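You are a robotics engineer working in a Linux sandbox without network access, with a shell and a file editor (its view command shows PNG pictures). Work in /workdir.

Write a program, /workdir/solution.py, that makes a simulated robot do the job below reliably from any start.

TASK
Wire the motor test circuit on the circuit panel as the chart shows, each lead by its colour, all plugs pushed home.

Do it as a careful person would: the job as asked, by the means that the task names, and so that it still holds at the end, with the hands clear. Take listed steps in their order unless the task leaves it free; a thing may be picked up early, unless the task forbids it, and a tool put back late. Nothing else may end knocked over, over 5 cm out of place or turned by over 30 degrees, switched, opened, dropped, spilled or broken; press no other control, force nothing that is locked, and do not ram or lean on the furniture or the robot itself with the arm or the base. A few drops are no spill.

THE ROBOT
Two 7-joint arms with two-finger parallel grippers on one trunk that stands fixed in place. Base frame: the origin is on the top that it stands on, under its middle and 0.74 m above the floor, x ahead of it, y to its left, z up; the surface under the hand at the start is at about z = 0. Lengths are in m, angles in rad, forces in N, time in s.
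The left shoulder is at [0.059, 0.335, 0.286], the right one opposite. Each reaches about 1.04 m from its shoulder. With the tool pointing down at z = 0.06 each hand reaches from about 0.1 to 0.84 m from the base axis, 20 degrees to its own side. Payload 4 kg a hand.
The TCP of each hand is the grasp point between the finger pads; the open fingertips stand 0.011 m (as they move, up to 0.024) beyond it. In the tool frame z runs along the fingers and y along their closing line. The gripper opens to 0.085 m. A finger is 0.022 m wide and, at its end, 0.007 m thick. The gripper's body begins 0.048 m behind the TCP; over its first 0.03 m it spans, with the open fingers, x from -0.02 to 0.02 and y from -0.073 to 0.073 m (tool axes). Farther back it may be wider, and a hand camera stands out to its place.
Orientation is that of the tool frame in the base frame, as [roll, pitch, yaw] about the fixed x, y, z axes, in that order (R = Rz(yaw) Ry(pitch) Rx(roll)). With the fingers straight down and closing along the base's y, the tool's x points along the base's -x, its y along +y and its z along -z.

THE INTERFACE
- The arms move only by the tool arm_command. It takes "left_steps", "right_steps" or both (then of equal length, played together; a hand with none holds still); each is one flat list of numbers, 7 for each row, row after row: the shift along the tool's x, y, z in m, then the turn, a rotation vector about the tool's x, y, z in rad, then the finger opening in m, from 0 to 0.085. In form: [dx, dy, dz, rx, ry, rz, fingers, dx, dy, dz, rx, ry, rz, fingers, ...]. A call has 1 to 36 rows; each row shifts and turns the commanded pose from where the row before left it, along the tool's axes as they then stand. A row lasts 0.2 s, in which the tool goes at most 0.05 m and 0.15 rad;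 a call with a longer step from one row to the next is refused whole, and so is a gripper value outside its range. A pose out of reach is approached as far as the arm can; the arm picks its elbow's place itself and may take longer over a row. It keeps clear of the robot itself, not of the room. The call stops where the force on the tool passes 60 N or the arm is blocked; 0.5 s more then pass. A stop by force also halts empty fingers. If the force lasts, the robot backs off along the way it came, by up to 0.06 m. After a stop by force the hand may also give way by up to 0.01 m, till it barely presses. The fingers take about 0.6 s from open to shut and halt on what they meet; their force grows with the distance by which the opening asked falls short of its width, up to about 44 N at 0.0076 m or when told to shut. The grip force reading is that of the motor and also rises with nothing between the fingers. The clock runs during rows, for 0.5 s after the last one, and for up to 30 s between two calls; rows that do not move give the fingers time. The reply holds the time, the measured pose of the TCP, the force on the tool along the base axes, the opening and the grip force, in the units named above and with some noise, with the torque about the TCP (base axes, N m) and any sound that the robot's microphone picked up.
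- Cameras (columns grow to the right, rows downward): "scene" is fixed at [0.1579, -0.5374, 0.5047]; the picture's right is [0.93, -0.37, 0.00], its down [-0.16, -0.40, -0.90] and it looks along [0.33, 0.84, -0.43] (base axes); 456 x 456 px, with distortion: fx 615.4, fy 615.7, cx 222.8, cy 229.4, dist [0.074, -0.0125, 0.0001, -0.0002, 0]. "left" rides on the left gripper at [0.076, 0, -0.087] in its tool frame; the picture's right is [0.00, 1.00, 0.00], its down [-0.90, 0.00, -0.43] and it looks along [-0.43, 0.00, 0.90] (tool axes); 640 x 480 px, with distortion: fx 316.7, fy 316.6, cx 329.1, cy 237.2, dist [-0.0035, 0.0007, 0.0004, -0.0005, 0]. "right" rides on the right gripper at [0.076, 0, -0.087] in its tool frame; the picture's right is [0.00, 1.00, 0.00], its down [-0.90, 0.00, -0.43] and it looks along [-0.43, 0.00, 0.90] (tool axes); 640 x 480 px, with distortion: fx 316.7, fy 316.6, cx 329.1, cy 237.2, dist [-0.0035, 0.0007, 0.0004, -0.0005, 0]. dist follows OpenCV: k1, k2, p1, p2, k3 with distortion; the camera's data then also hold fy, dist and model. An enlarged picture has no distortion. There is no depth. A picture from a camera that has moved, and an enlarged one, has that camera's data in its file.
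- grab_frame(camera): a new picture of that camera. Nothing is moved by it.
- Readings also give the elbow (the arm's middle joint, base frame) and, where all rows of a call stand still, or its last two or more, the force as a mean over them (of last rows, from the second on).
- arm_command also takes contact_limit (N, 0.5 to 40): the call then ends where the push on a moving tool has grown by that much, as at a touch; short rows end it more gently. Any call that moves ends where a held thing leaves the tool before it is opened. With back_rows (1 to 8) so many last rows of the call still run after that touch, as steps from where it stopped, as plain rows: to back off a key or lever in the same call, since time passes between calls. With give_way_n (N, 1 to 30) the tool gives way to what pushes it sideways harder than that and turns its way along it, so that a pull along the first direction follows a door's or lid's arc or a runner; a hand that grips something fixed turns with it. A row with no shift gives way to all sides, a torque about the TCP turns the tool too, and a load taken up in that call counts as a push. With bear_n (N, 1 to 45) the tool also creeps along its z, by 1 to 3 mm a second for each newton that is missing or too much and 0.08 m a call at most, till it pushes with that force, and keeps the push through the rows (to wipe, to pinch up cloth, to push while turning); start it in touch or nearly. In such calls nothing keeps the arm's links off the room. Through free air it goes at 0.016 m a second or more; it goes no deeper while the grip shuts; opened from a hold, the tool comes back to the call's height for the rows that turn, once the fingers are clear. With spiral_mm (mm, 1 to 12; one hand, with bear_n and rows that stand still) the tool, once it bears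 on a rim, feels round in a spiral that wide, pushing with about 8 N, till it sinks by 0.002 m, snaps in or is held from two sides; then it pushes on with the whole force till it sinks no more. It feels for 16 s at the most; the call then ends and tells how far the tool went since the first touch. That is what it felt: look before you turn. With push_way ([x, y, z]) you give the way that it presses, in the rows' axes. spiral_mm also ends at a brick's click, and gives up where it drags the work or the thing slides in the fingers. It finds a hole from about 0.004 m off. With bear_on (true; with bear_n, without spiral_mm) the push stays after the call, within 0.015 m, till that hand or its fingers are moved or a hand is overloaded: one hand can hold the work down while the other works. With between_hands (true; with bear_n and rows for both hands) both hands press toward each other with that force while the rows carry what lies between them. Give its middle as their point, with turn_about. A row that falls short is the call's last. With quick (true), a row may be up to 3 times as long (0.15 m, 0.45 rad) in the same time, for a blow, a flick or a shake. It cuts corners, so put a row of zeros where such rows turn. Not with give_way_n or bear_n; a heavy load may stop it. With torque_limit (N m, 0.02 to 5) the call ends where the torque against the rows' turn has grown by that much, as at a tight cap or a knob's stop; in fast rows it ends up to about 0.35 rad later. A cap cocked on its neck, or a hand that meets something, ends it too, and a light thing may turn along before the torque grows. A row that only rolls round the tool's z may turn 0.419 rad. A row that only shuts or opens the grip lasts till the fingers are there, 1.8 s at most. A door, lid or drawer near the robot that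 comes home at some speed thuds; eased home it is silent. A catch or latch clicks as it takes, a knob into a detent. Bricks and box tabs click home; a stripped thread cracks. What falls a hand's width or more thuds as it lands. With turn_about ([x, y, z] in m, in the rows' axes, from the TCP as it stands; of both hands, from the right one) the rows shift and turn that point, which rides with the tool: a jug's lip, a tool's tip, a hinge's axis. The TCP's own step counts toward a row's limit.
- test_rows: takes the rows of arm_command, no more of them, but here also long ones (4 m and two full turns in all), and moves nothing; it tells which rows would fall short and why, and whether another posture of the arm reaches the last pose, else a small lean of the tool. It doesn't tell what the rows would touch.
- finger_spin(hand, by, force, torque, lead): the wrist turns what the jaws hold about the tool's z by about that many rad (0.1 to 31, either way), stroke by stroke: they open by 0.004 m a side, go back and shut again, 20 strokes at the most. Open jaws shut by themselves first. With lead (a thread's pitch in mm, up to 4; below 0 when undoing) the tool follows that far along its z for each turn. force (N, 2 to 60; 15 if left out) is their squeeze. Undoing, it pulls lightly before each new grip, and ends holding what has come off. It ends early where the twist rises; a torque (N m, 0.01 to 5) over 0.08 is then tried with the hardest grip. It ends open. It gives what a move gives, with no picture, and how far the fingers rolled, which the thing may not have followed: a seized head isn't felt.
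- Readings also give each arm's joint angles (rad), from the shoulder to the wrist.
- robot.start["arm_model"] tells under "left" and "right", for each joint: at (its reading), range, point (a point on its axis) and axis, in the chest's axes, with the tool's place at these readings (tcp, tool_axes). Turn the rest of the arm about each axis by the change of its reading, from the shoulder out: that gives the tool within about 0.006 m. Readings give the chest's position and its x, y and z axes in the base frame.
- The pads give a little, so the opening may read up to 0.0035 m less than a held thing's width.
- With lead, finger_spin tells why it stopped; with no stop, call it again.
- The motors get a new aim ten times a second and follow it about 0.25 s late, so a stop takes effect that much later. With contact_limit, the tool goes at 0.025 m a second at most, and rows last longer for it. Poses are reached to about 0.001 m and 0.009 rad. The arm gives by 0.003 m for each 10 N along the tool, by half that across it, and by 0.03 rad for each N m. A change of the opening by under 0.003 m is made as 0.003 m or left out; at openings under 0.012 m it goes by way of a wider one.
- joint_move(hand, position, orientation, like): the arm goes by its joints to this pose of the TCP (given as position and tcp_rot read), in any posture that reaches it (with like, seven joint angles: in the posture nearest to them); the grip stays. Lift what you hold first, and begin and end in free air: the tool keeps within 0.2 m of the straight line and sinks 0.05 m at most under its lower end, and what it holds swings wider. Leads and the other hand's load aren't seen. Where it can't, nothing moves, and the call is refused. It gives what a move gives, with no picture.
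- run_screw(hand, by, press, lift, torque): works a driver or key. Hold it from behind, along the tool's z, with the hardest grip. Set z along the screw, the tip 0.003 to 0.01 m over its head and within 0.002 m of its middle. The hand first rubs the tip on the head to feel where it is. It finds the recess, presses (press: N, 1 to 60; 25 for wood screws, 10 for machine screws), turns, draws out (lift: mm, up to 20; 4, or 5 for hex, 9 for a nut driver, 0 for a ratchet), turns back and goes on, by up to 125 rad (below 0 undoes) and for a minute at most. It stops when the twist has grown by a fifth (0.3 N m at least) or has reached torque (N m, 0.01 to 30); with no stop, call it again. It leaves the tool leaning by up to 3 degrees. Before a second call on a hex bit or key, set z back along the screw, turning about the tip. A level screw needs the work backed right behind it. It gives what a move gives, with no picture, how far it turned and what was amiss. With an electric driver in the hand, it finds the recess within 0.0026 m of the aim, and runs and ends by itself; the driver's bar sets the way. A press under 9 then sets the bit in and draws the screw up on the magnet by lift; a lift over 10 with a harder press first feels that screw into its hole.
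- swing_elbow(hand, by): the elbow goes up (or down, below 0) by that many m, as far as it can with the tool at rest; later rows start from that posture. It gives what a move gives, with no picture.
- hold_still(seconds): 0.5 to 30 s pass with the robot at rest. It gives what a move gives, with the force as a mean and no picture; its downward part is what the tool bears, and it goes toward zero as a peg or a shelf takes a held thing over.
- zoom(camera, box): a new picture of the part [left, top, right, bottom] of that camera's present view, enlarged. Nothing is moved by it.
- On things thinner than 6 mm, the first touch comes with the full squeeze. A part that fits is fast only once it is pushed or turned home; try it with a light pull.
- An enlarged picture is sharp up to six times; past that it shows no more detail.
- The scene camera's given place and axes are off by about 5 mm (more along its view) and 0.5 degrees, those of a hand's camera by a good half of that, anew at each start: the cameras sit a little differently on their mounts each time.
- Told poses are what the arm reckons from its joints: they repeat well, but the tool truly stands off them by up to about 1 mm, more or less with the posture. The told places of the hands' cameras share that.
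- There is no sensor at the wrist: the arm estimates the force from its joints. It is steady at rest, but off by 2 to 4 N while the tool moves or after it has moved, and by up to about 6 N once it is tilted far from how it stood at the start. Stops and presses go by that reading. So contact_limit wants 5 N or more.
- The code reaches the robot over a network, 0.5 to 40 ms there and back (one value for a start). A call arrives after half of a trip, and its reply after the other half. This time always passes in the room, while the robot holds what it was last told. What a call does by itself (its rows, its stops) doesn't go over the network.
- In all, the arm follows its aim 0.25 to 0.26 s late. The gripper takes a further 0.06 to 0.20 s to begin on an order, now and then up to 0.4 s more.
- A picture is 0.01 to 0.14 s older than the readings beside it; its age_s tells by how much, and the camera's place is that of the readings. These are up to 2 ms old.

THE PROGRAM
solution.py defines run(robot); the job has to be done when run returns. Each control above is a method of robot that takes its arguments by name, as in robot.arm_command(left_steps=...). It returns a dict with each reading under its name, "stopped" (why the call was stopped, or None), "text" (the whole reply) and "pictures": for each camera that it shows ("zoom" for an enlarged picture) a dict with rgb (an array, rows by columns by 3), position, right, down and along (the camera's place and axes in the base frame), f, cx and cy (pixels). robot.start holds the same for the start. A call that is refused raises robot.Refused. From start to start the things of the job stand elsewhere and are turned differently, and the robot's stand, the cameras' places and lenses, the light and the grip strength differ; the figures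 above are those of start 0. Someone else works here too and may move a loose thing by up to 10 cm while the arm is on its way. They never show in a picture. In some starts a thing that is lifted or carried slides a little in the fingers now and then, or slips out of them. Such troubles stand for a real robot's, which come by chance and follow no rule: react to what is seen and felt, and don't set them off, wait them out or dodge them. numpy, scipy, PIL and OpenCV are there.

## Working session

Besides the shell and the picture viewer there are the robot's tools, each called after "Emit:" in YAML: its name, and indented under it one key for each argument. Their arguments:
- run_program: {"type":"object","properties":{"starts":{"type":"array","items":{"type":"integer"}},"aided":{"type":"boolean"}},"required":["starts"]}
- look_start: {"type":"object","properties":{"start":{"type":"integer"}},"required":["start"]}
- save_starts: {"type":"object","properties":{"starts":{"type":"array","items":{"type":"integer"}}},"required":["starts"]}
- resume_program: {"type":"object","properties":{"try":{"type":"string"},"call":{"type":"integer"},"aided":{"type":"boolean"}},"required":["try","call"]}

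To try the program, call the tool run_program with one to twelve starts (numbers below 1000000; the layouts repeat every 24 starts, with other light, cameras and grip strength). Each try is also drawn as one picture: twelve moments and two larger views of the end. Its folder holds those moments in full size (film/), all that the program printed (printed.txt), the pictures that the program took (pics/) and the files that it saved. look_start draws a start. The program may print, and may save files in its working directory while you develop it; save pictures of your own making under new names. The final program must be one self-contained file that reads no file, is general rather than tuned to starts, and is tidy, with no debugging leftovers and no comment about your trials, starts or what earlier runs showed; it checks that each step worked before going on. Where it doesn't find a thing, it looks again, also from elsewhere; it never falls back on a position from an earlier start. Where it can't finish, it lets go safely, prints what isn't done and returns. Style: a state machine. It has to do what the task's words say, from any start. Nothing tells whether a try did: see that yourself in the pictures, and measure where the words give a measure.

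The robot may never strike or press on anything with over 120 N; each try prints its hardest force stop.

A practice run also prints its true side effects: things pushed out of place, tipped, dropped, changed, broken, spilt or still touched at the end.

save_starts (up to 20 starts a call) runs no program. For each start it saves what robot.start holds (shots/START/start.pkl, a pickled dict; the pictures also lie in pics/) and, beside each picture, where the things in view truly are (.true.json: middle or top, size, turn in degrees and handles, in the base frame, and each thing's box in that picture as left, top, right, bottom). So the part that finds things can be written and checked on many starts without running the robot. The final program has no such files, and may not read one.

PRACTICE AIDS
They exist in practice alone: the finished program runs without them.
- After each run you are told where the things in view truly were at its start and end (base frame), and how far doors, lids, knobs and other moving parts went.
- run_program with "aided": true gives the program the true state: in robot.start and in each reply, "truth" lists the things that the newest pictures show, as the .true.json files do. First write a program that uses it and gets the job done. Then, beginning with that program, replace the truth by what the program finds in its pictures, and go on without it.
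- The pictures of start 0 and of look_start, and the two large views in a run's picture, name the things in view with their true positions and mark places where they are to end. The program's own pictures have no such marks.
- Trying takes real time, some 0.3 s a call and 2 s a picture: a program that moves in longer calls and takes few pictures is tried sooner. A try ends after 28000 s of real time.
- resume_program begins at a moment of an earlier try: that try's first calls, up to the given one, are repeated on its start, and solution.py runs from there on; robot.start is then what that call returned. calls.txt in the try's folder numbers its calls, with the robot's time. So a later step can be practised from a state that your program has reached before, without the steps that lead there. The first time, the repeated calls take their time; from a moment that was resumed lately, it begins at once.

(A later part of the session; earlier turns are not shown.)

View /workdir/runs/048_start324/film.png

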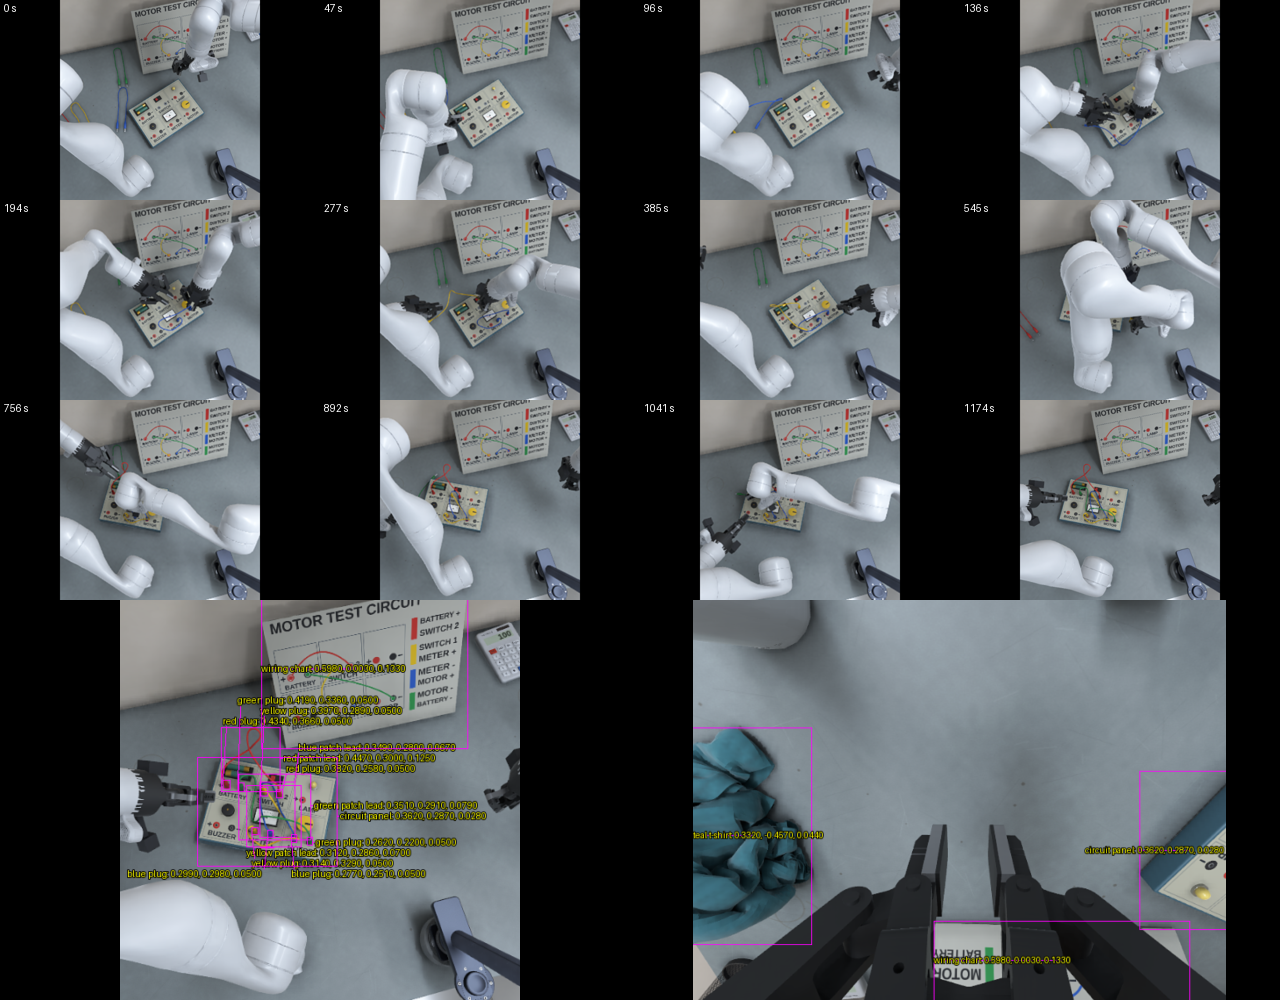

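View /workdir/runs/048_start328/film.png

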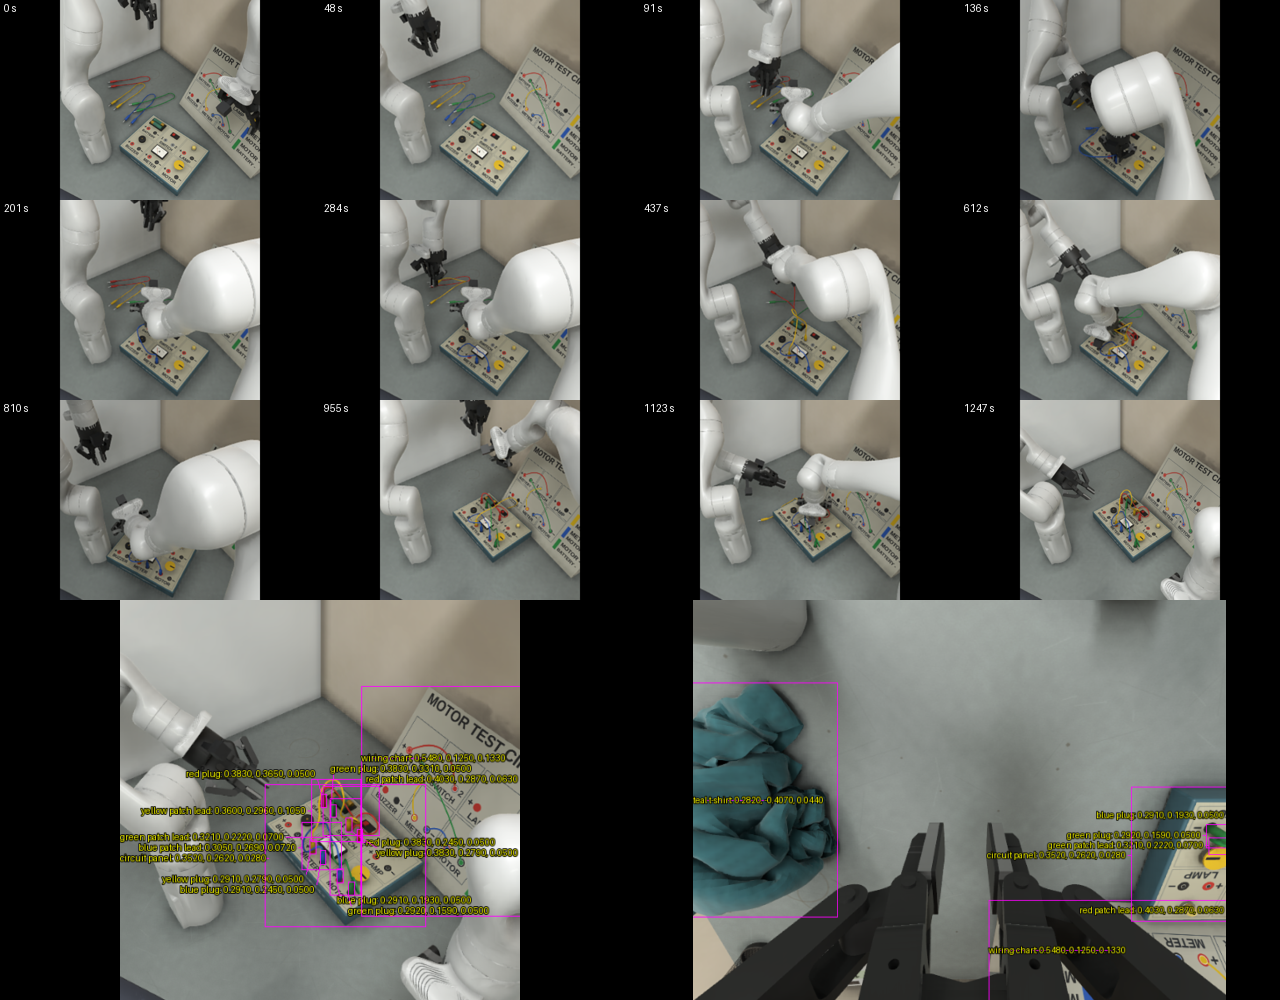

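```bash
cd /workdir; ls; wc -l src/*.py; cat runs/048_start324/printed.txt; echo; head -c 1500 runs/048_start324/calls.txt; wc -l runs/048_start324/calls.txt; ls runs/048_start324/pics | head -20; ls runs/048_start324/pics | wc -l; ls runs/048_start324/film
```

```text
build.sh
dev.py
exp1.py
exp2.py
exp3.py
exp4.py
exp5.py
exp6.py
exp7.py
exp8.py
exp9.py
expA.py
expB.py
expC.py
expD.py
expE.py
lib0.py
pics
resume.py
runs
shots
solution.py
src
start0
tmp
   189 src/a_geometry.py
   209 src/b_arm.py
   367 src/c_vision.py
   333 src/d_plugs.py
   413 src/e_rig.py
   274 src/f_plans.py
   803 src/g_job.py
  2588 total
chart: red BATTERY + to SWITCH 2; yellow SWITCH 1 to METER +; green BATTERY - to MOTOR -; blue METER - to MOTOR +
blue plug is in METER -
blue plug is in MOTOR +
yellow plug is in SWITCH 1
yellow plug is in METER +
approach: the yellow plug is not where it was seen
approach: the yellow plug is not where it was seen
yellow plug is in METER +
red plug is in BATTERY +
red plug is in SWITCH 2
insert: the green plug did not go into BATTERY -
insert: the green plug did not go into BATTERY -
green plug is in BATTERY -
approach: the green plug is not where it was seen
green plug is in MOTOR -
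done: all plugs are home

1 1.6 s arm_command
2 3.1 s arm_command
3 3.1 s zoom
4 3.3 s zoom
5 7.8 s arm_command
6 7.9 s zoom
7 12.0 s arm_command
8 12.0 s zoom
9 15.8 s arm_command
10 15.8 s zoom
11 19.5 s arm_command
12 20.4 s arm_command
13 20.5 s zoom
14 23.9 s arm_command
15 27.7 s arm_command
16 27.7 s zoom
17 31.5 s arm_command
18 31.6 s zoom
19 37.8 s arm_command
20 37.9 s zoom
21 41.9 s arm_command
22 41.9 s zoom
23 46.5 s arm_command
24 50.2 s arm_command
25 50.2 s zoom
26 60.3 s arm_command
27 64.2 s arm_command
28 70.2 s arm_command
29 71.3 s arm_command
30 71.3 s zoom
31 71.5 s zoom
32 71.5 s zoom
33 77.2 s arm_command
34 80.3 s arm_command
35 80.4 s zoom
36 83.9 s arm_command
37 85.9 s arm_command
38 87.2 s arm_command
39 90.0 s arm_command
40 95.6 s arm_command
41 98.4 s arm_command
42 99.9 s arm_command
43 101.5 s arm_command
44 101.5 s zoom
45 101.5 s zoom
46 103.2 s arm_command
47 105.0 s arm_command
48 105.9 s arm_command
49 107.0 s arm_command
50 108.2 s arm_command
51 109.9 s arm_command
52 114.3 s arm_command
53 114.3 s zoom
54 117.7 s arm_command
55 117.7 s zoom
56 117.8 s zoom
57 119.7 s arm_command
58 120.6 s arm_command
59 122.4 s arm_command
60 123.5 s arm_command
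61 124.4 s arm_command
62 126.4 s arm_command
63 126.4 s zoom
64 126.5 s zoom
65 129.1 s arm_command
66 131.2 s arm_command
67 133.3 s arm_command
68 136.2 s arm_command
69 138.4 s arm_command
70 140.1 s arm_command
71 142.5 s arm_command
72 143.4 s arm_command
73 144.9 s arm_command
74 148.1 s arm_command
75 152.8 654 runs/048_start324/calls.txt
000_left.json
000_left.png
000_right.json
000_right.png
000_scene.json
000_scene.png
003_zoom.json
003_zoom.png
004_zoom.json
004_zoom.png
007_zoom.json
007_zoom.png
009_zoom.json
009_zoom.png
012_zoom.json
012_zoom.png
015_zoom.json
015_zoom.png
019_zoom.json
019_zoom.png
404
00_0s.png
01_47s.png
02_96s.png
03_136s.png
04_194s.png
05_277s.png
06_385s.png
07_545s.png
08_756s.png
09_892s.png
10_1041s.png
11_1174s.png
```

```bash
cd /workdir; cat src/g_job.py
```

```text
# ---------------------------------------------------------------- the job

@dataclass
class Errand:
    """One plug on its way to a socket."""
    colour: str
    socket: str
    plug: Plug
    pinch: Pinch = None
    direct: bool = True
    layings: int = 0


class Job:
    """The state machine: each state is a method that gives the next state."""

    MOST_STEPS, MOST_TROUBLES = 400, 40
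    MISHAPS = (Trouble, ValueError, IndexError, cv2.error)

    def __init__(self, robot):
        self.room = Room()
        self.rig = Rig(robot, self.room)
        self.planner = Planner(self.rig)
        self.wiring = None
        self.seated = []
        self.loose = {}
        self.surveyed = []
        self.views = []
        self.errand = None
        self.holder, self.held = None, None
        self.failed = []
        self.unchecked = []
        self.retaken = []

    def run(self):
        state, troubles = self.survey, 0
        for _ in range(self.MOST_STEPS):
            try:
                state = state()
            except self.MISHAPS as trouble:
                troubles += 1
                print(f"{state.__name__}: {trouble}")
                state = self.recover if self.wiring else state
            if state is None or troubles > self.MOST_TROUBLES:
                break
        self.finish()

    # ------------------------------------------------------------ what is known

    @property
    def standing(self):
        return [Plug(self.room.socket(name), -UP) for name in self.seated]

    def other_plugs(self, plug=None):
        return self.standing + [each for plugs in self.loose.values() for each in plugs if each is not plug]

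    def open_sockets(self, colour):
        return sorted((name for name in self.wiring[colour] if name not in self.seated),
                      key=lambda name: SOCKETS[name][0])

    def colour_of(self, socket):
        return next(colour for colour, ends in self.wiring.items() if socket in ends)

    def leash(self, colour):
        """The top of a lead's seated plug and how far the other plug may go from it."""
        for name in self.wiring[colour]:
            if name in self.seated:
                return self.room.socket(name) + PLUG_BODY * UP, LEASH
        return None

    @property
    def socket_points(self):
        return place(self.room.panel, SOCKET_POINTS)

    def check_hold(self):
        if not 0.004 < self.rig.width(self.holder) < 0.0155:
            raise Trouble(f"the {self.holder} hand does not hold the {self.errand.colour} plug")

    # ------------------------------------------------------------ getting to know the room

    def survey(self):
        """Find the walls and the panel, roughly, and the chart if it is in sight."""
        rig, room = self.rig, self.room
        for hand in OTHER:
            rig.grip(hand, NARROW)
        starts = {hand: rig.pose(hand) for hand in OTHER}
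        shifts = ((0, 0, 0), (-0.07, 0, -0.02), (0.06, -0.04, -0.02), (-0.07, -0.1, -0.02), (0, -0.1, -0.02),
                  (-0.05, -0.2, -0.01), (-0.07, 0.08, -0.01))
        for shift, hand in itertools.product(shifts, OTHER):
            if any(shift):
                found = rig.route(rig.stance(hand), shifted(starts[hand], shift), rig.stance(OTHER[hand]))
                if not found or shift[1 if hand == "left" else 0] > 0:
                    continue
                rig.move(hand, found[0])
            self.surveyed.append((hand, view := rig.look(hand)))
            if hand == "right" or any(shift):
                room.panel = search_panel(view) if room.panel is None else room.panel
                room.chart = search_chart(view) if room.chart is None else room.chart
            self.find_walls(hand)
            if room.panel is not None and len(room.walls) == 2:
                rig.duck("right")
                return self.seek_chart if room.chart is None else self.calibrate
        raise Trouble("the walls and the panel were not all found")

    def seek_chart(self):
        """Look for the chart beyond the panel, from high above and from several sides."""
        rig, room = self.rig, self.room
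        patch = grid((-0.05, 0.05), np.linspace(-0.15, 0.15, 4)).reshape(-1, 3)
        for hand, aside, turn in (("right", -0.05, 10), ("left", 0, -25), ("right", -0.2, 0), ("left", 0.15, -10)):
            if rig.take_view(hand, room.panel[:3, 3] + (0.25, aside, 0.13) + patch, heading(turn, 45), 0.45):
                room.chart = search_chart(rig.look(hand))
            if room.chart is not None:
                return self.calibrate
            rig.make_room(hand, room.panel[:3, 3])
        raise Trouble("the chart was not found")

    def survey_views(self):
        """The survey's views, with all that is known by now of the cameras' seats and of what hides things."""
        for hand, view in self.surveyed:
            view.pose = view.tool @ self.rig.mount[hand]
            view.screens += self.room.screens()
        return [view for _, view in self.surveyed]

    def find_walls(self, hand):
        """Look for the left wall in the left hand's newest view, and for the back wall in all views."""
        walls, newest = self.room.walls, self.surveyed[-1][1]
        if "left" not in walls and hand == "left":
            if wall := find_left_wall([newest], np.arange(86, 94.1, 0.5), (newest.eye[1] + 0.05, 1.0)):
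                walls["left"] = wall
        elif "left" in walls and "back" not in walls:
            if wall := find_back_wall(self.survey_views(), walls["left"], (0.55, 0.95)):
                walls["back"] = wall

    def refine_walls(self):
        walls, views, around = self.room.walls, self.survey_views(), np.array([-0.045, 0.045])
        facings = azimuth(walls["left"][0]) + np.arange(-1, 1.1, 0.25)
        walls["left"] = find_left_wall(views, facings, walls["left"][1] + around) or walls["left"]
        walls["back"] = find_back_wall(views, walls["left"], walls["back"][1] + around) or walls["back"]

    def calibrate(self):
        """Measure how the cameras sit on the hands, from several views of the sockets."""
        rig, room, sightings = self.rig, self.room, []
        for hand, tops in (("right", (180, 90, 0)), ("left", (90, 0, -90))):
            if np.linalg.norm(rig.pose(OTHER[hand])[:2, 3] - room.panel[:2, 3]) < 0.3:
                rig.make_room(OTHER[hand], room.panel[:3, 3])
            for top in tops:
                if rig.take_view(hand, self.socket_points, -UP, 0.27, heading(top)):
                    view = rig.look(hand, self.socket_points, 0.03)
                    pose = search_panel(view, room.panel)
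                    pose = search_panel(rig.look(hand)) if pose is None else pose
                    if pose is not None:
                        if gap(pose, room.panel)[0] > 0.02:
                            sightings.clear()
                        room.panel = pose
                        sightings.append((hand, view, panel_collars(view, pose)))
            rig.raise_elbow(hand)
        counts = [sum(np.isfinite(pixels).sum() // 2 for each, _, pixels in sightings if each == hand)
                  for hand in OTHER]
        if min(counts) < 14:
            raise Trouble("too few sockets were seen")
        mounts, panel, miss = calibrate(sightings, room.panel)
        if miss > 0.2 * MM:
            raise Trouble("the views of the panel disagree")
        rig.mount, room.panel = mounts, panel
        room.labels = photograph_labels([view for _, view, _ in sightings], panel)
        self.refine_walls()
        return self.read

    def read(self):
        """Read from the chart which lead joins which sockets."""
        rig, room = self.rig, self.room
        for hand, turn, down in (("left", -15, 45), ("right", 10, 45), ("right", 20, 30), ("left", -25, 30)):
            dots = place(room.chart @ CHART_FACE, DOT_POINTS)
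            corners = place(room.chart @ CHART_FACE, grid((-0.2, 0.2), (0.01, 0.25)).reshape(-1, 3))
            sight = heading(azimuth(room.chart[:3, 1]) + turn, down)
            if not rig.take_view(hand, np.vstack([dots, dots, corners]), sight, 0.34):
                rig.make_room(hand, dots.mean(0))
                continue
            view = rig.look(hand, corners, 0.02)
            if (chart := search_chart(view)) is not None:
                room.chart = chart
                view.screens = rig.camera(hand).screens
                self.wiring = read_chart(view, chart)
            if self.wiring:
                print("chart:", "; ".join(f"{colour} {a} to {b}" for colour, (a, b) in self.wiring.items()))
                return self.watch
            rig.make_room(hand, dots.mean(0))
        raise Trouble("the chart could not be read")

    # ------------------------------------------------------------ choosing a plug

    def zones(self):
        """Patches of the table to look over, the likeliest first."""
        x, y = self.room.panel[:2, 3]
        beside = (y + PANEL_HALF[0] + self.room.walls["left"][1]) / 2 - 0.03
        patch = grid(np.linspace(-1, 1, 5), np.linspace(-1, 1, 5)).reshape(-1, 3)
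        for middle, half in (((0.34, beside, 0), 0.17), ((x, y + 0.08, FACE), 0.14), ((0.22, beside, 0), 0.12),
                             ((0.5, beside, 0), 0.12), ((x, y - 0.1, FACE), 0.15), ((0.34, beside, 0), 0.1)):
            points = middle + half * patch
            yield points[(self.room.side_distance(points) > 0.02) & (self.room.ground_distance(points) > -MM)]

    def look_over(self, points):
        """Views of these points from both hands."""
        rig = self.rig
        sights = {"right": heading(75, 48), "left": heading(-60, 80)}
        for hand in OTHER:
            rig.unroll(hand, anywhere=True)
            rig.raise_elbow(hand)
        stuck = [hand for hand in OTHER if not rig.take_view(hand, points, sights[hand], 0.38)]
        for hand in stuck:
            if not rig.take_view(hand, points, sights[hand], 0.34) and rig.wriggle(hand):
                rig.take_view(hand, points, sights[hand], 0.38)
        self.relocate_panel(*sorted(OTHER, key=lambda hand: -rig.camera(hand).shows(self.socket_points).sum()))
        views = [rig.look(hand, points, 0.05) for hand in OTHER]
        for hand in OTHER:
            rig.unroll(hand, anywhere=True)
        return views

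    def relocate_panel(self, *hands):
        """Measure the panel's pose anew with the first of these hands' cameras that shows it; gives that view."""
        hands = [hand for hand in hands if self.rig.camera(hand).shows(self.socket_points).sum() > 1]
        for points, hand in itertools.product((self.socket_points, None), hands):
            view = self.rig.look(hand, points, 0.03)
            if (pose := locate_panel(view, self.room.panel, self.room.labels)) is not None:
                self.room.panel = pose
                return view
        return None

    def find_panel(self, busy):
        """Measure the panel's pose with a busy hand's camera, else with the other hand's; gives that view."""
        if view := self.relocate_panel(busy):
            return view
        free = OTHER[busy]
        sight = heading(azimuth(self.room.panel[:3, 3] - self.rig.pose(free)[:3, 3]), 60)
        self.rig.take_view(free, self.socket_points, sight, 0.3)
        return self.relocate_panel(free)

    def watch(self):
        """Find the loose plugs and choose the next one; a lead that is begun comes first."""
        if "pop" in self.rig.heard:
            self.unchecked = sorted({*self.unchecked, *self.seated})
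            self.rig.heard.remove("pop")
        if self.unchecked:
            return self.inspect
        if len(self.seated) == 2 * len(self.wiring):
            return None
        begun = [name for name in self.seated if self.open_sockets(self.colour_of(name))]
        urgent = [name for name in begun if self.retaken.count(name) < 3]
        for points in self.zones():
            self.views = self.look_over(points)
            self.loose = {colour: find_plugs(self.views, colour, self.room, self.standing)[:count]
                          for colour in self.wiring if (count := len(self.open_sockets(colour)))}
            self.errand = self.choose([self.colour_of(name) for name in urgent] or list(self.loose))
            if self.errand:
                return self.approach
        if urgent:
            self.errand = Errand(self.colour_of(urgent[0]), urgent[0], Plug(self.room.socket(urgent[0]), -UP))
            return self.unplug
        self.unchecked = [name for colour in self.wiring for name in self.open_sockets(colour)]
        self.failed.clear()
        self.retaken.clear()
        raise Trouble("no plug was found that a hand can take")

    def crowding(self, colour, plug):
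        """How much of other leads lies on and beside a plug's sleeve."""
        aside = unit(np.cross(plug.axis, UP))
        points = plug.at(np.arange(-0.016, 0.03, 0.002))[:, None] + np.outer(np.arange(-7, 8) * 0.002, aside)
        return self.views[0].sample(self.views[0].foreign(colour), points).mean()

    def choose(self, colours):
        """An errand for one of these leads: straight to a socket if that can be done, else to a better place.

        A lead that spans the panel comes last, as its cord will lie over other sockets.
        """
        def cost(colour, plug):
            span = np.linalg.norm(np.subtract(*(SOCKETS[name] for name in self.wiring[colour])))
            return (np.linalg.norm(plug.middle - self.room.panel[:3, 3]) + 2 * self.crowding(colour, plug)
                    - 0.3 * plug.match + 0.15 * len(self.failures_near(plug)) + 0.6 * (span > 0.15))

        plugs = sorted(((colour, plug) for colour in colours for plug in self.loose[colour]),
                       key=lambda pair: cost(*pair))
        for margin, direct in itertools.product((0, -0.003, -0.008), (True, False)):
            for colour, plug in plugs:
                socket = self.open_sockets(colour)[0]
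                if pinch := self.find_pinch(colour, socket, plug, direct, margin):
                    return Errand(colour, socket, plug, pinch, direct)
        return None

    def failures_near(self, plug):
        return [pinch for each, pinch in self.failed if np.linalg.norm(each.middle - plug.middle) < 0.015]

    def grip_on(self, plug, pinch, margin=-1.0):
        """The tool's pose for a pinch, stepped aside from a plug that lies close by.

        None unless the gripper keeps this margin to the other plugs on its last way there.
        """
        if (grip := pinch.pose(plug, self.room)) is None:
            return None
        best, others = None, self.other_plugs(plug)
        for aside in (0, 2, -2, 4, -4):
            pose = grip @ motion((0, aside * MM, 0))
            if (free := plug_clearance([pose, pose @ motion(-0.012 * UP)], others)) > margin:
                best, margin = pose, free + 0.1 * MM
            if free >= MM:
                break
        return best

    def find_pinch(self, colour, socket, plug, direct, margin):
< truncated lines 309-505 >
...camera = found
            rig.move(hand, path)
            self.check_hold()
            if not (view := self.find_panel(hand)):
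                avoided.append(camera)
                continue
            if np.linalg.norm(self.room.socket(errand.socket) - socket) > 0.01:
                continue
            self.view_from_side(misses + pushes)
            if not self.measure_held(hand, misses + pushes > 1):
                misses += 1
                continue
            if not rig.trace(rig.stance(hand), chain(rig.pose(hand), self.over_socket(0, camera)), None):
                continue
            if cord := strokes < 4 and self.cord_in_way(view, pushes > 0):
                self.push_aside(camera, *cord, turned=strokes == 2)
                strokes += 1
                continue
            if pushes:
                self.push_aside(camera, heading(camera + 90 + 90 * pushes), 0, turned=False)
            self.unchecked = [errand.socket]
            entered = self.feel_in(camera)
            cord = entered and snags < 5 and self.cord_under_sleeve()
            forces = (16, 21, 26, 32) if pushes else (16, 21, 26)
            if entered and not cord and self.push_home(forces) and (self.held_height < 0.0027 or pushes > 1):
                return self.let_stand
            self.draw_out()
            if (snags if cord else pushes) > 0:
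                avoided.append(camera)
            if cord:
                self.push_aside(camera, *cord, turned=snags == 2)
                snags += 1
            else:
                pushes += 1
        self.failed.append((errand.plug, errand.pinch))
        raise Trouble(f"the {errand.colour} plug did not go into {errand.socket}")

    def over_socket(self, height, camera):
        return self.planner.upright(self.held, self.errand.socket, height, camera)

    @property
    def held_height(self):
        return place(self.rig.pose(self.holder), self.held.front)[2] - FACE

    def cord_in_way(self, view, suspected):
        """Where a cord lies across the errand's socket; unless one is suspected, the free hand has to see it too."""
        socket = self.room.socket(self.errand.socket)
        if not (cord := cord_across([view], socket)):
            return None
        second = self.rig.look(OTHER[self.holder], socket[None], 0.03)
        if second.shows(socket + 0.012 * LIES[:24]).all():
            return cord_across([view, second], socket)
        return cord if suspected else None

    def cord_under_sleeve(self):
        """Where a cord runs so close to the held plug's pin that the sleeve would come down on it."""
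        plug = self.held.moved(self.rig.pose(self.holder))
        return cord_at_pin([self.rig.look(hand, plug.ends[:1], 0.03) for hand in OTHER], plug)

    def push_aside(self, camera, way, distance, turned):
        """Let the pin push a cord off the socket: the way that has more room, or else, if turned, the other."""
        rig, hand = self.rig, self.holder
        onward, back = (self.planner.stroke(self.held, self.errand.socket, camera, sign * way, sign * distance,
                                            self.standing) for sign in (1, -1))
        stroke = onward if (len(onward) + 2 * distance / MM + 2 > len(back)) != turned else back
        if stroke:
            rig.line(hand, shifted(stroke[0], 0.006 * UP), 0.015)
            rig.play(hand, stroke, contact_limit=8)
            rig.line(hand, shifted(rig.pose(hand), 0.012 * UP), 0.006)

    def feel_in(self, camera):
        """Feel for the hole with light touches of the pin; tells whether the pin went in."""
        rig, hand = self.rig, self.holder
        above, inside = self.over_socket(PIN + 0.004, camera), self.over_socket(PIN - 0.005, camera)
        rig.line(hand, above, 0.015)
        for offset in place(on_table(0, 0, np.radians(camera)), PROBES):
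            start = shifted(above, offset)
            if self.held_height < PIN + 0.003:
                rig.move(hand, chain(rig.pose(hand), shifted(rig.pose(hand), 0.004 * UP), start, pace=0.005))
            rig.trim(hand, start)
            rig.play(hand, sweep(start, shifted(inside, offset), 0.002), contact_limit=7)
            if not PIN - 0.0018 < self.held_height < PIN + 0.0025:
                return self.held_height < PIN
        return False

    def push_home(self, forces=(16, 21, 26, 32)):
        """Press the held plug down, harder each time, till it is heard to snap in; tells whether it did.

        The hand gives way sideways, so that the pin does not jam. The snap comes a little before
        the plug is right down, so one more push follows, unless the fingers have slid far down the sleeve.
        """
        rig, still, way = self.rig, [np.zeros(6)] * 8, self.held.axis.tolist()
        rig.heard.discard("snap")
        for force in forces:
            rig.command(self.holder, still, bear_n=force, push_way=way, give_way_n=2)
            self.check_hold()
            if "snap" in rig.heard or not -0.005 < self.held_height < PIN - 0.0018:
                break
        rig.command(self.holder, still, bear_n=2, push_way=way)
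        if "snap" in rig.heard and self.held_height > -0.0025:
            rig.command(self.holder, still + still[:4], bear_n=max(force, 22), push_way=way, give_way_n=2)
            rig.command(self.holder, still, bear_n=2, push_way=way)
        return "snap" in rig.heard

    def draw_out(self):
        """Draw the held plug up out of its socket; if the panel comes along, it is set down again."""
        rig, hand, pose, panel = self.rig, self.holder, self.rig.pose(self.holder), self.room.panel
        rig.line(hand, shifted(pose, 0.022 * UP), 0.005)
        if rig.force(hand)[2] < -4.5 and (not self.relocate_panel(hand) or gap(self.room.panel, panel)[0] > 0.002):
            rig.play(hand, sweep(rig.pose(hand), pose, 0.003))
            raise Trouble(f"the plug sticks in {self.errand.socket}")
        rig.line(hand, shifted(pose, 0.07 * UP), 0.015)
        self.check_hold()
        self.unchecked = []
        rig.heard.discard("pop")

    def let_stand(self):
        """Let go of a plug that is home; after the last one, all are to be checked."""
        self.seated.append(self.errand.socket)
        self.unchecked = list(self.seated) if len(self.seated) == 2 * len(self.wiring) else []
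        print(f"{self.errand.colour} plug is in {self.errand.socket}")
        self.release()
        return self.watch

    def release(self):
        """Open the holding hand and draw it back, away from the cord and up out of its reach."""
        rig, hand = self.rig, self.holder
        rig.grip(hand, NARROW)
        self.holder = self.held = None
        pose = rig.pose(hand)
        path = chain(pose, pose @ motion((0.004, 0, -0.03)), raised(pose @ motion((0.02, 0, -0.08))), pace=0.02)
        if rig.trace(rig.stance(hand), path, rig.stance(OTHER[hand])):
            rig.move(hand, path)
        rig.back_off(hand)
        rig.rise(hand)

    def lay_down(self):
        """Put the held plug down at a place where it is easy to take."""
        rig, errand, hand = self.rig, self.errand, self.holder
        errand.layings += 1
        found = errand.layings < 3 and self.with_room(
            hand, rig.pose(hand)[:3, 3], lambda arm, other: self.planner.laying(
                arm, self.held, other, self.other_plugs(errand.plug), self.leash(errand.colour),
                [plug for plug, _ in self.failed]))
        if found:
            path, pose = found
            rig.move(hand, path)
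            near = shifted(pose, 0.01 * UP)
            rig.play(hand, sweep(rig.pose(hand), near, 0.005) + sweep(near, pose, 0.002), contact_limit=8)
            if gap(rig.pose(hand), pose)[0] > 0.025:
                self.failed.append((self.held.moved(pose), None))
                raise Trouble("the hand met something on its way down")
        else:
            self.sink(hand)
        self.release()
        return self.watch

    def sink(self, hand):
        """Lower the held plug as far as there is room under the hand."""
        rig, stance = self.rig, self.rig.stance(hand)
        for depth in np.arange(self.held.moved(stance.pose).ends[:, 2].min() - 0.004, 0.01, -0.008):
            path = sweep(stance.pose, shifted(stance.pose, -depth * UP), 0.005)
            if plug_clearance(path, self.standing) > 0.004 and rig.trace(stance, path, rig.stance(OTHER[hand])):
                rig.play(hand, path, contact_limit=7)
                return

    def free_hands(self):
        """Draw both hands back; they open, unless one still holds a plug that is not in a socket."""
        rig = self.rig
        if self.holder and (rig.width(self.holder) < 0.003 or self.unchecked):
            self.holder = self.held = None
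        for hand in sorted(OTHER, key=lambda each: each == self.holder):
            if hand != self.holder:
                rig.grip(hand, NARROW)
            rig.back_off(hand)

    def recover(self):
        """Free the hands after a step has failed.

        A plug that is still held is to be put down; on the spot, if the panel has been drawn along.
        """
        self.free_hands()
        if not self.holder:
            return self.watch
        before = self.room.panel
        self.find_panel(self.holder)
        if gap(self.room.panel, before)[0] > 0.02:
            self.errand.layings = 2
        return self.lay_down

    # ------------------------------------------------------------ plugs that stand in sockets

    def take_standing(self, hands):
        """Shut one of these hands on the errand's plug where it stands, from a new side each time."""
        rig, errand = self.rig, self.errand
        self.held = Plug(np.array([0.003, 0, FINGERTIP + 0.012]), heading(0, -75))
        self.retaken.append(errand.socket)
        first = 135 * self.retaken.count(errand.socket)
        for hand, camera in itertools.product(hands, range(first, first + 360, 45)):
            grip = self.over_socket(errand.plug.front[2] - FACE, camera)
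            others = [plug for plug in self.standing if np.linalg.norm(plug.front - errand.plug.front) > 0.015]
            if plug_clearance([grip], others) > 0.002 and self.planner.reach_down(rig.stance(hand), grip, None):
                if found := self.with_room(hand, errand.plug.front,
                                           lambda arm, other: self.planner.reach_down(arm, grip, other)):
                    break
        else:
            raise Trouble(f"the plug in {errand.socket} cannot be reached")
        rig.move(hand, found[0])
        if self.relocate_panel(hand):
            grip = self.over_socket(errand.plug.front[2] - FACE, camera)
        rig.line(hand, grip, 0.005, contact_limit=8)
        self.unchecked = [errand.socket]
        rig.grip(hand, 0)
        if not 0.008 < rig.width(hand) < 0.0128:
            raise Trouble(f"the fingers did not shut on the plug in {errand.socket} alone")
        self.holder = hand

    def unplug(self):
        """Take a lead's first plug out again and draw the lead aside, as its other plug cannot be taken."""
        self.take_standing(["left"])
        self.draw_out()
        self.seated.remove(self.errand.socket)
        self.failed.clear()
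        self.rig.make_room(self.holder, self.room.panel[:3, 3])
        self.check_hold()
        return self.lay_down

    # ------------------------------------------------------------ the end

    def inspect(self):
        """Look whether plugs stand in the sockets that are still to be checked, and are home.

        Each place is looked at till two views show a plug there, one shows it empty, or three
        more show no plug than show one. A plug that has snapped in and stays hidden counts as home.
        """
        rig, room = self.rig, self.room
        heights, misses = {name: [] for name in self.unchecked}, dict.fromkeys(self.unchecked, 0)

        def is_gone(name, lead):
            return misses[name] >= len(heights[name]) + lead

        def is_home(name):
            return name in self.seated and not is_gone(name, 2) and min(heights[name], default=0) < 0.0055

        for hand, turn, down in (("right", 35, 45), ("left", -45, 45), ("right", 80, 42), ("left", -80, 42),
                                 ("right", 0, 50), ("left", 0, 50)):
            doubtful = [name for name in self.unchecked if not is_gone(name, 3)
                        and (len(heights[name]) < 2 or name in self.seated and not is_home(name))]
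            if not doubtful:
                break
            points = np.array([room.socket(name) + height * UP for name in doubtful for height in (0.003, 0.03)])
            sight = heading(azimuth(room.panel[:3, 1]) + turn, down)
            rig.make_room(OTHER[hand], room.panel[:3, 3])
            if not rig.take_view(hand, points, sight, 0.28) or not self.relocate_panel(hand):
                continue
            for name in doubtful:
                view = rig.look(hand, Plug(room.socket(name), -UP).ends, 0.015)
                height, match = standing_height(view, self.colour_of(name), room.socket(name))
                if match > 0.4:
                    heights[name].append(height)
                elif np.isfinite(find_discs(view, room.panel, [SOCKETS[name]], COLLAR)).all():
                    misses[name] += 3
                elif match < 0.2:
                    misses[name] += 1
        self.seated = [name for name in self.seated if name not in self.unchecked or is_home(name)]
        self.unchecked = [name for name in self.unchecked
                          if name not in self.seated and len(heights[name]) > misses[name]]
        if not self.unchecked:
            return self.watch
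        name = self.unchecked[0]
        self.errand = Errand(self.colour_of(name), name, Plug(room.socket(name) + min(heights[name]) * UP, -UP))
        return self.press

    def press(self):
        """Take a plug that stands in its socket without being home, and push it down or put it in anew."""
        self.take_standing(["right", "left"])
        if self.push_home():
            return self.let_stand
        self.draw_out()
        return self.insert

    def finish(self):
        """Leave the hands empty and clear, and tell what is not done."""
        for step in (self.free_hands, self.lay_down, self.release):
            if self.room.panel is not None and (self.holder or step == self.free_hands):
                try:
                    step()
                except self.MISHAPS as trouble:
                    print(f"finish: {trouble}")
        missing = [f"{colour} plug in {name}" for colour in self.wiring or () for name in self.open_sockets(colour)]
        missing += [f"check of {name}" for name in self.unchecked]
        if not self.wiring:
            print("not done: the chart was not read, and no lead is wired")
        else:
            print(f"not done: {', '.join(missing)}" if missing else "done: all plugs are home")


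def run(robot):
    Job(robot).run()
```

```bash
cd /workdir; sed -n 305,510p src/g_job.py
```

```text
                break
        return best

    def find_pinch(self, colour, socket, plug, direct, margin):
        rig, failed, tries = self.rig, self.failures_near(plug), {hand: 0 for hand in OTHER}
        if len(failed) >= 5 or direct and sum(pinch.bite == BITE for pinch in filter(None, failed)) >= 2:
            return None
        aside = functools.cache(lambda hand: (rig.way_out(hand, plug.front) or (None, rig.stance(hand)))[1])
        for pinch in pinches(plug, direct):
            if pinch in failed or tries[pinch.hand] >= 8:
                continue
            grip, stance = self.grip_on(plug, pinch, margin), rig.stance(pinch.hand)
            if grip is None or not self.planner.reach_down(stance, grip, None):
                continue
            tries[pinch.hand] += 1
            taker = rig.stance(OTHER[pinch.hand])
            found = (self.planner.reach_down(stance, grip, taker)
                     or self.planner.reach_down(stance, grip, taker := aside(taker.hand)))
            if found and (not direct or self.planner.meeting(found[1], between_jaws(plug.moved(inverse(grip))),
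                                                             taker, socket, self.standing, self.leash(colour))):
                return pinch
        return None

    # ------------------------------------------------------------ moving a plug

    def with_room(self, hand, point, plan):
        """What plan, a function of both arms' stances, gives; the other hand makes room if need be."""
        rig = self.rig
        if not (found := plan(rig.stance(hand), rig.stance(OTHER[hand]))):
            rig.make_room(OTHER[hand], point)
            if not (found := plan(rig.stance(hand), rig.stance(OTHER[hand]))):
                rig.raise_elbow(hand)
                found = plan(rig.stance(hand), rig.stance(OTHER[hand]))
        return found

    def look_closely(self, hand, colour, seen):
        """The plug under a hand, measured anew; if it is doubtful, the hand looks from a second place."""
        rig, room, pose = self.rig, self.room, self.rig.pose(hand)
        views = [rig.look(hand, seen.ends, 0.02), *self.views]
        plug = find_again(views, colour, room, self.standing, seen)
        if plug and plug.match > 0.42 and in_stereo(views, plug):
            return plug
        for shift in ((-0.03, 0.045, -0.01), (-0.03, -0.045, -0.01), (-0.055, 0, -0.01)):
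            path = chain(pose, pose @ motion(shift), pose, pace=0.02)
            if rig.trace(rig.stance(hand), path, rig.stance(OTHER[hand])):
                rig.line(hand, pose @ motion(shift), 0.02)
                views[1:] = [rig.look(hand, seen.ends, 0.02)]
                rig.line(hand, pose, 0.02)
                return find_again(views, colour, room, self.standing, seen) or plug
        return plug

    def approach(self):
        """Go over the chosen plug and look at it closely; choose anew if it lies otherwise."""
        rig = self.rig
        for _ in range(3):
            errand, seen = self.errand, self.errand.plug
            hand, grip = errand.pinch.hand, self.grip_on(seen, errand.pinch)
            self.failed.append((seen, errand.pinch))
            found = self.with_room(hand, seen.front, lambda arm, other: self.planner.reach_down(arm, grip, other))
            if not found:
                raise Trouble("the way to the plug is not free")
            rig.move(hand, found[0])
            if not (plug := self.look_closely(hand, errand.colour, seen)):
                self.failed += [(seen, None)] * 2
                raise Trouble(f"the {errand.colour} plug is not where it was seen")
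            errand.plug = plug
            self.loose[errand.colour] = [plug] + [
                each for each in self.loose[errand.colour]
                if each is not seen and np.linalg.norm(each.middle - plug.middle) > 0.009]
            if plug.offset(seen) > 0.015:
                self.failed.pop()
            elif (grip := self.grip_on(plug, errand.pinch)) is not None and self.with_room(
                    hand, plug.front, lambda arm, other: rig.trace(arm, chain(arm.pose, grip), other)):
                return self.pick
            rig.back_off(hand)
            self.errand = self.choose([errand.colour])
            if not self.errand:
                break
        raise Trouble("no grip was found for the plug")

    def pick(self):
        """Take the plug under the hand and lift it."""
        rig, errand, hand = self.rig, self.errand, self.errand.pinch.hand
        grip = self.grip_on(errand.plug, errand.pinch)
        rig.line(hand, grip @ motion(-0.016 * UP), 0.005, contact_limit=10)
        if rig.play(hand, sweep(rig.pose(hand), grip, 0.004), contact_limit=8):
            rig.line(hand, rig.pose(hand) @ motion(-1.5 * MM * UP))
        if place(inverse(grip), rig.pose(hand)[:3, 3])[2] < -0.0045:
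            return self.shove
        held = between_jaws(errand.plug.moved(inverse(rig.pose(hand))))
        rig.grip(hand, 0)
        if not 0.004 < rig.width(hand) < 0.0128:
            return self.shove
        self.holder, self.held = hand, held
        rig.move(hand, chain(rig.pose(hand), grip @ HOVER, raised(grip @ HOVER), pace=0.02))
        self.check_hold()
        return self.hand_over if errand.direct and rig.width(hand) > 0.0085 else self.lay_down

    def shove(self):
        """The fingers did not get the plug alone; if another lies against it, push it back along its length."""
        rig, plug, pinch, hand = self.rig, self.errand.plug, self.errand.pinch, self.errand.pinch.hand
        rig.grip(hand, NARROW)
        rig.line(hand, pinch.pose(plug, self.room) @ HOVER, 0.02)
        if (away := free_side(rig.look(hand, plug.ends, 0.02), plug)) is None:
            raise Trouble(f"the fingers did not shut on the {self.errand.colour} plug alone")
        stroke = self.planner.shoving(rig.stance(hand), pinch, plug, away, rig.stance(OTHER[hand]), self.standing)
        if not stroke:
            raise Trouble("two plugs lie together, with no room to part them")
        rig.grip(hand, 0)
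        rig.move(hand, chain(rig.pose(hand), stroke[0] @ HOVER, stroke[0] @ motion(-0.016 * UP), pace=0.02))
        rig.line(hand, stroke[0], 0.004, contact_limit=8)
        rig.play(hand, stroke[1:], contact_limit=7)
        rig.line(hand, rig.pose(hand) @ HOVER, 0.02)
        return self.recover

    def measure_held(self, first, lenient):
        """Where the held plug is, trusting the first hand's camera most; None if it is not seen.

        A plug that is about to go into a socket has to show its pin if it seems to have slid.
        """
        rig, pose, colour = self.rig, self.rig.pose(self.holder), self.errand.colour
        expected = self.held.moved(pose)
        views = [rig.look(hand, expected.ends, 0.012) for hand in (first, OTHER[first])]
        plug = refit_plug(views, colour, expected, pose[:3, 1], lenient)
        if plug and first == self.holder:
            plug = along_pin(views[1], colour, plug, pose[:3, 1]) or (plug if plug.offset(expected) < 0.004 else None)
        if plug:
            self.held = between_jaws(plug.moved(inverse(pose)))
        return plug

    def view_from_side(self, attempt):
        """Let the free hand's camera see the held plug about along the line of the jaws, anew at each attempt."""
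        rig, pose, hand = self.rig, self.rig.pose(self.holder), OTHER[self.holder]
        side = pose[:3, 1] * np.sign(pose[:3, 1] @ (pose[:3, 3] - rig.pose(hand)[:3, 3]))
        turn, down = ((0, 35), (25, 45), (-25, 28))[attempt % 3]
        watched = self.held.moved(pose).at(np.linspace(-0.04, 0.005, 6))
        if not rig.take_view(hand, watched, sight := heading(azimuth(side) + turn, down), 0.25):
            rig.make_room(hand, pose[:3, 3])
            rig.take_view(hand, watched, sight, 0.25)

    def takeover_grip(self, twist, plug):
        """The taker's path to just behind the held plug, and its grip; or None."""
        rig, giver = self.rig, self.rig.stance(self.holder)
        taker = rig.stance(OTHER[self.holder])
        for lean in (20, 15, 10, 4):
            if (grip := Takeover(twist, lean).pose(self.held)) is not None:
                grip = shifted(giver.pose @ grip, plug.front - place(giver.pose, self.held.front))
                path = chain(taker.pose, grip @ APPROACH, grip @ motion((0.004, 0, -0.012)), pace=0.02)
                if rig.trace(taker, path + [grip], giver):
                    return path, grip
        return None

    def hand_over(self):
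        """Pass the plug to the other hand, which takes it from behind."""
        rig, errand, giver, taker = self.rig, self.errand, self.holder, OTHER[self.holder]
        twists = []
        if self.leash(errand.colour):
            rig.rise(taker)
        for attempt in range(4):
            takeovers = [each for each in TAKEOVERS + STRAIGHT_TAKEOVERS if each.twist not in twists]
            meeting = self.with_room(giver, rig.pose(giver)[:3, 3], lambda arm, other: self.planner.meeting(
                arm, self.held, other, errand.socket, self.standing, self.leash(errand.colour), takeovers))
            if not meeting:
                raise Trouble("the hands cannot meet")
            rig.move(giver, meeting.path)
            self.check_hold()
            if not rig.go(taker, rig.pose(giver) @ meeting.takeover.pose(self.held) @ APPROACH):
                continue
            if not (plug := self.measure_held(taker, attempt > 0)):
                twists.append(meeting.takeover.twist)
            elif found := self.takeover_grip(meeting.takeover.twist, plug):
                break
            rig.back_off(taker)
        else:
            raise Trouble(f"the {errand.colour} plug is not offered well")
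        path, grip = found
        rig.move(taker, path)
        rig.line(taker, grip, 0.004, contact_limit=9)
        rig.trim(taker, grip)
        held = between_jaws(plug.moved(inverse(rig.pose(taker))))
        rig.grip(taker, 0)
        if not 0.007 < rig.width(taker) < 0.0135:
            raise Trouble(f"the {taker} hand missed the plug")
        self.holder, self.held = taker, held
        rig.grip(giver, NARROW)
        rig.line(giver, rig.pose(giver) @ HOVER, 0.02)
        self.check_hold()
        self.failed.pop()
        return self.insert

    def insert(self):
        """Carry the plug over its socket, clear that of cords, push the plug home and let it go."""
        rig, errand, hand = self.rig, self.errand, self.holder
        avoided, strokes, snags, pushes, misses = [], 0, 0, 0, 0
        for _ in range(14):
            socket = self.room.socket(errand.socket)
            found = self.with_room(hand, socket, lambda arm, other: self.planner.insertion(
                arm, self.held, errand.socket, self.standing, other, self.leash(errand.colour), avoided))
            if not found or pushes > 3 or misses > 4:
                break
            path, camera = found
            rig.move(hand, path)
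            self.check_hold()
            if not (view := self.find_panel(hand)):
                avoided.append(camera)
                continue
```

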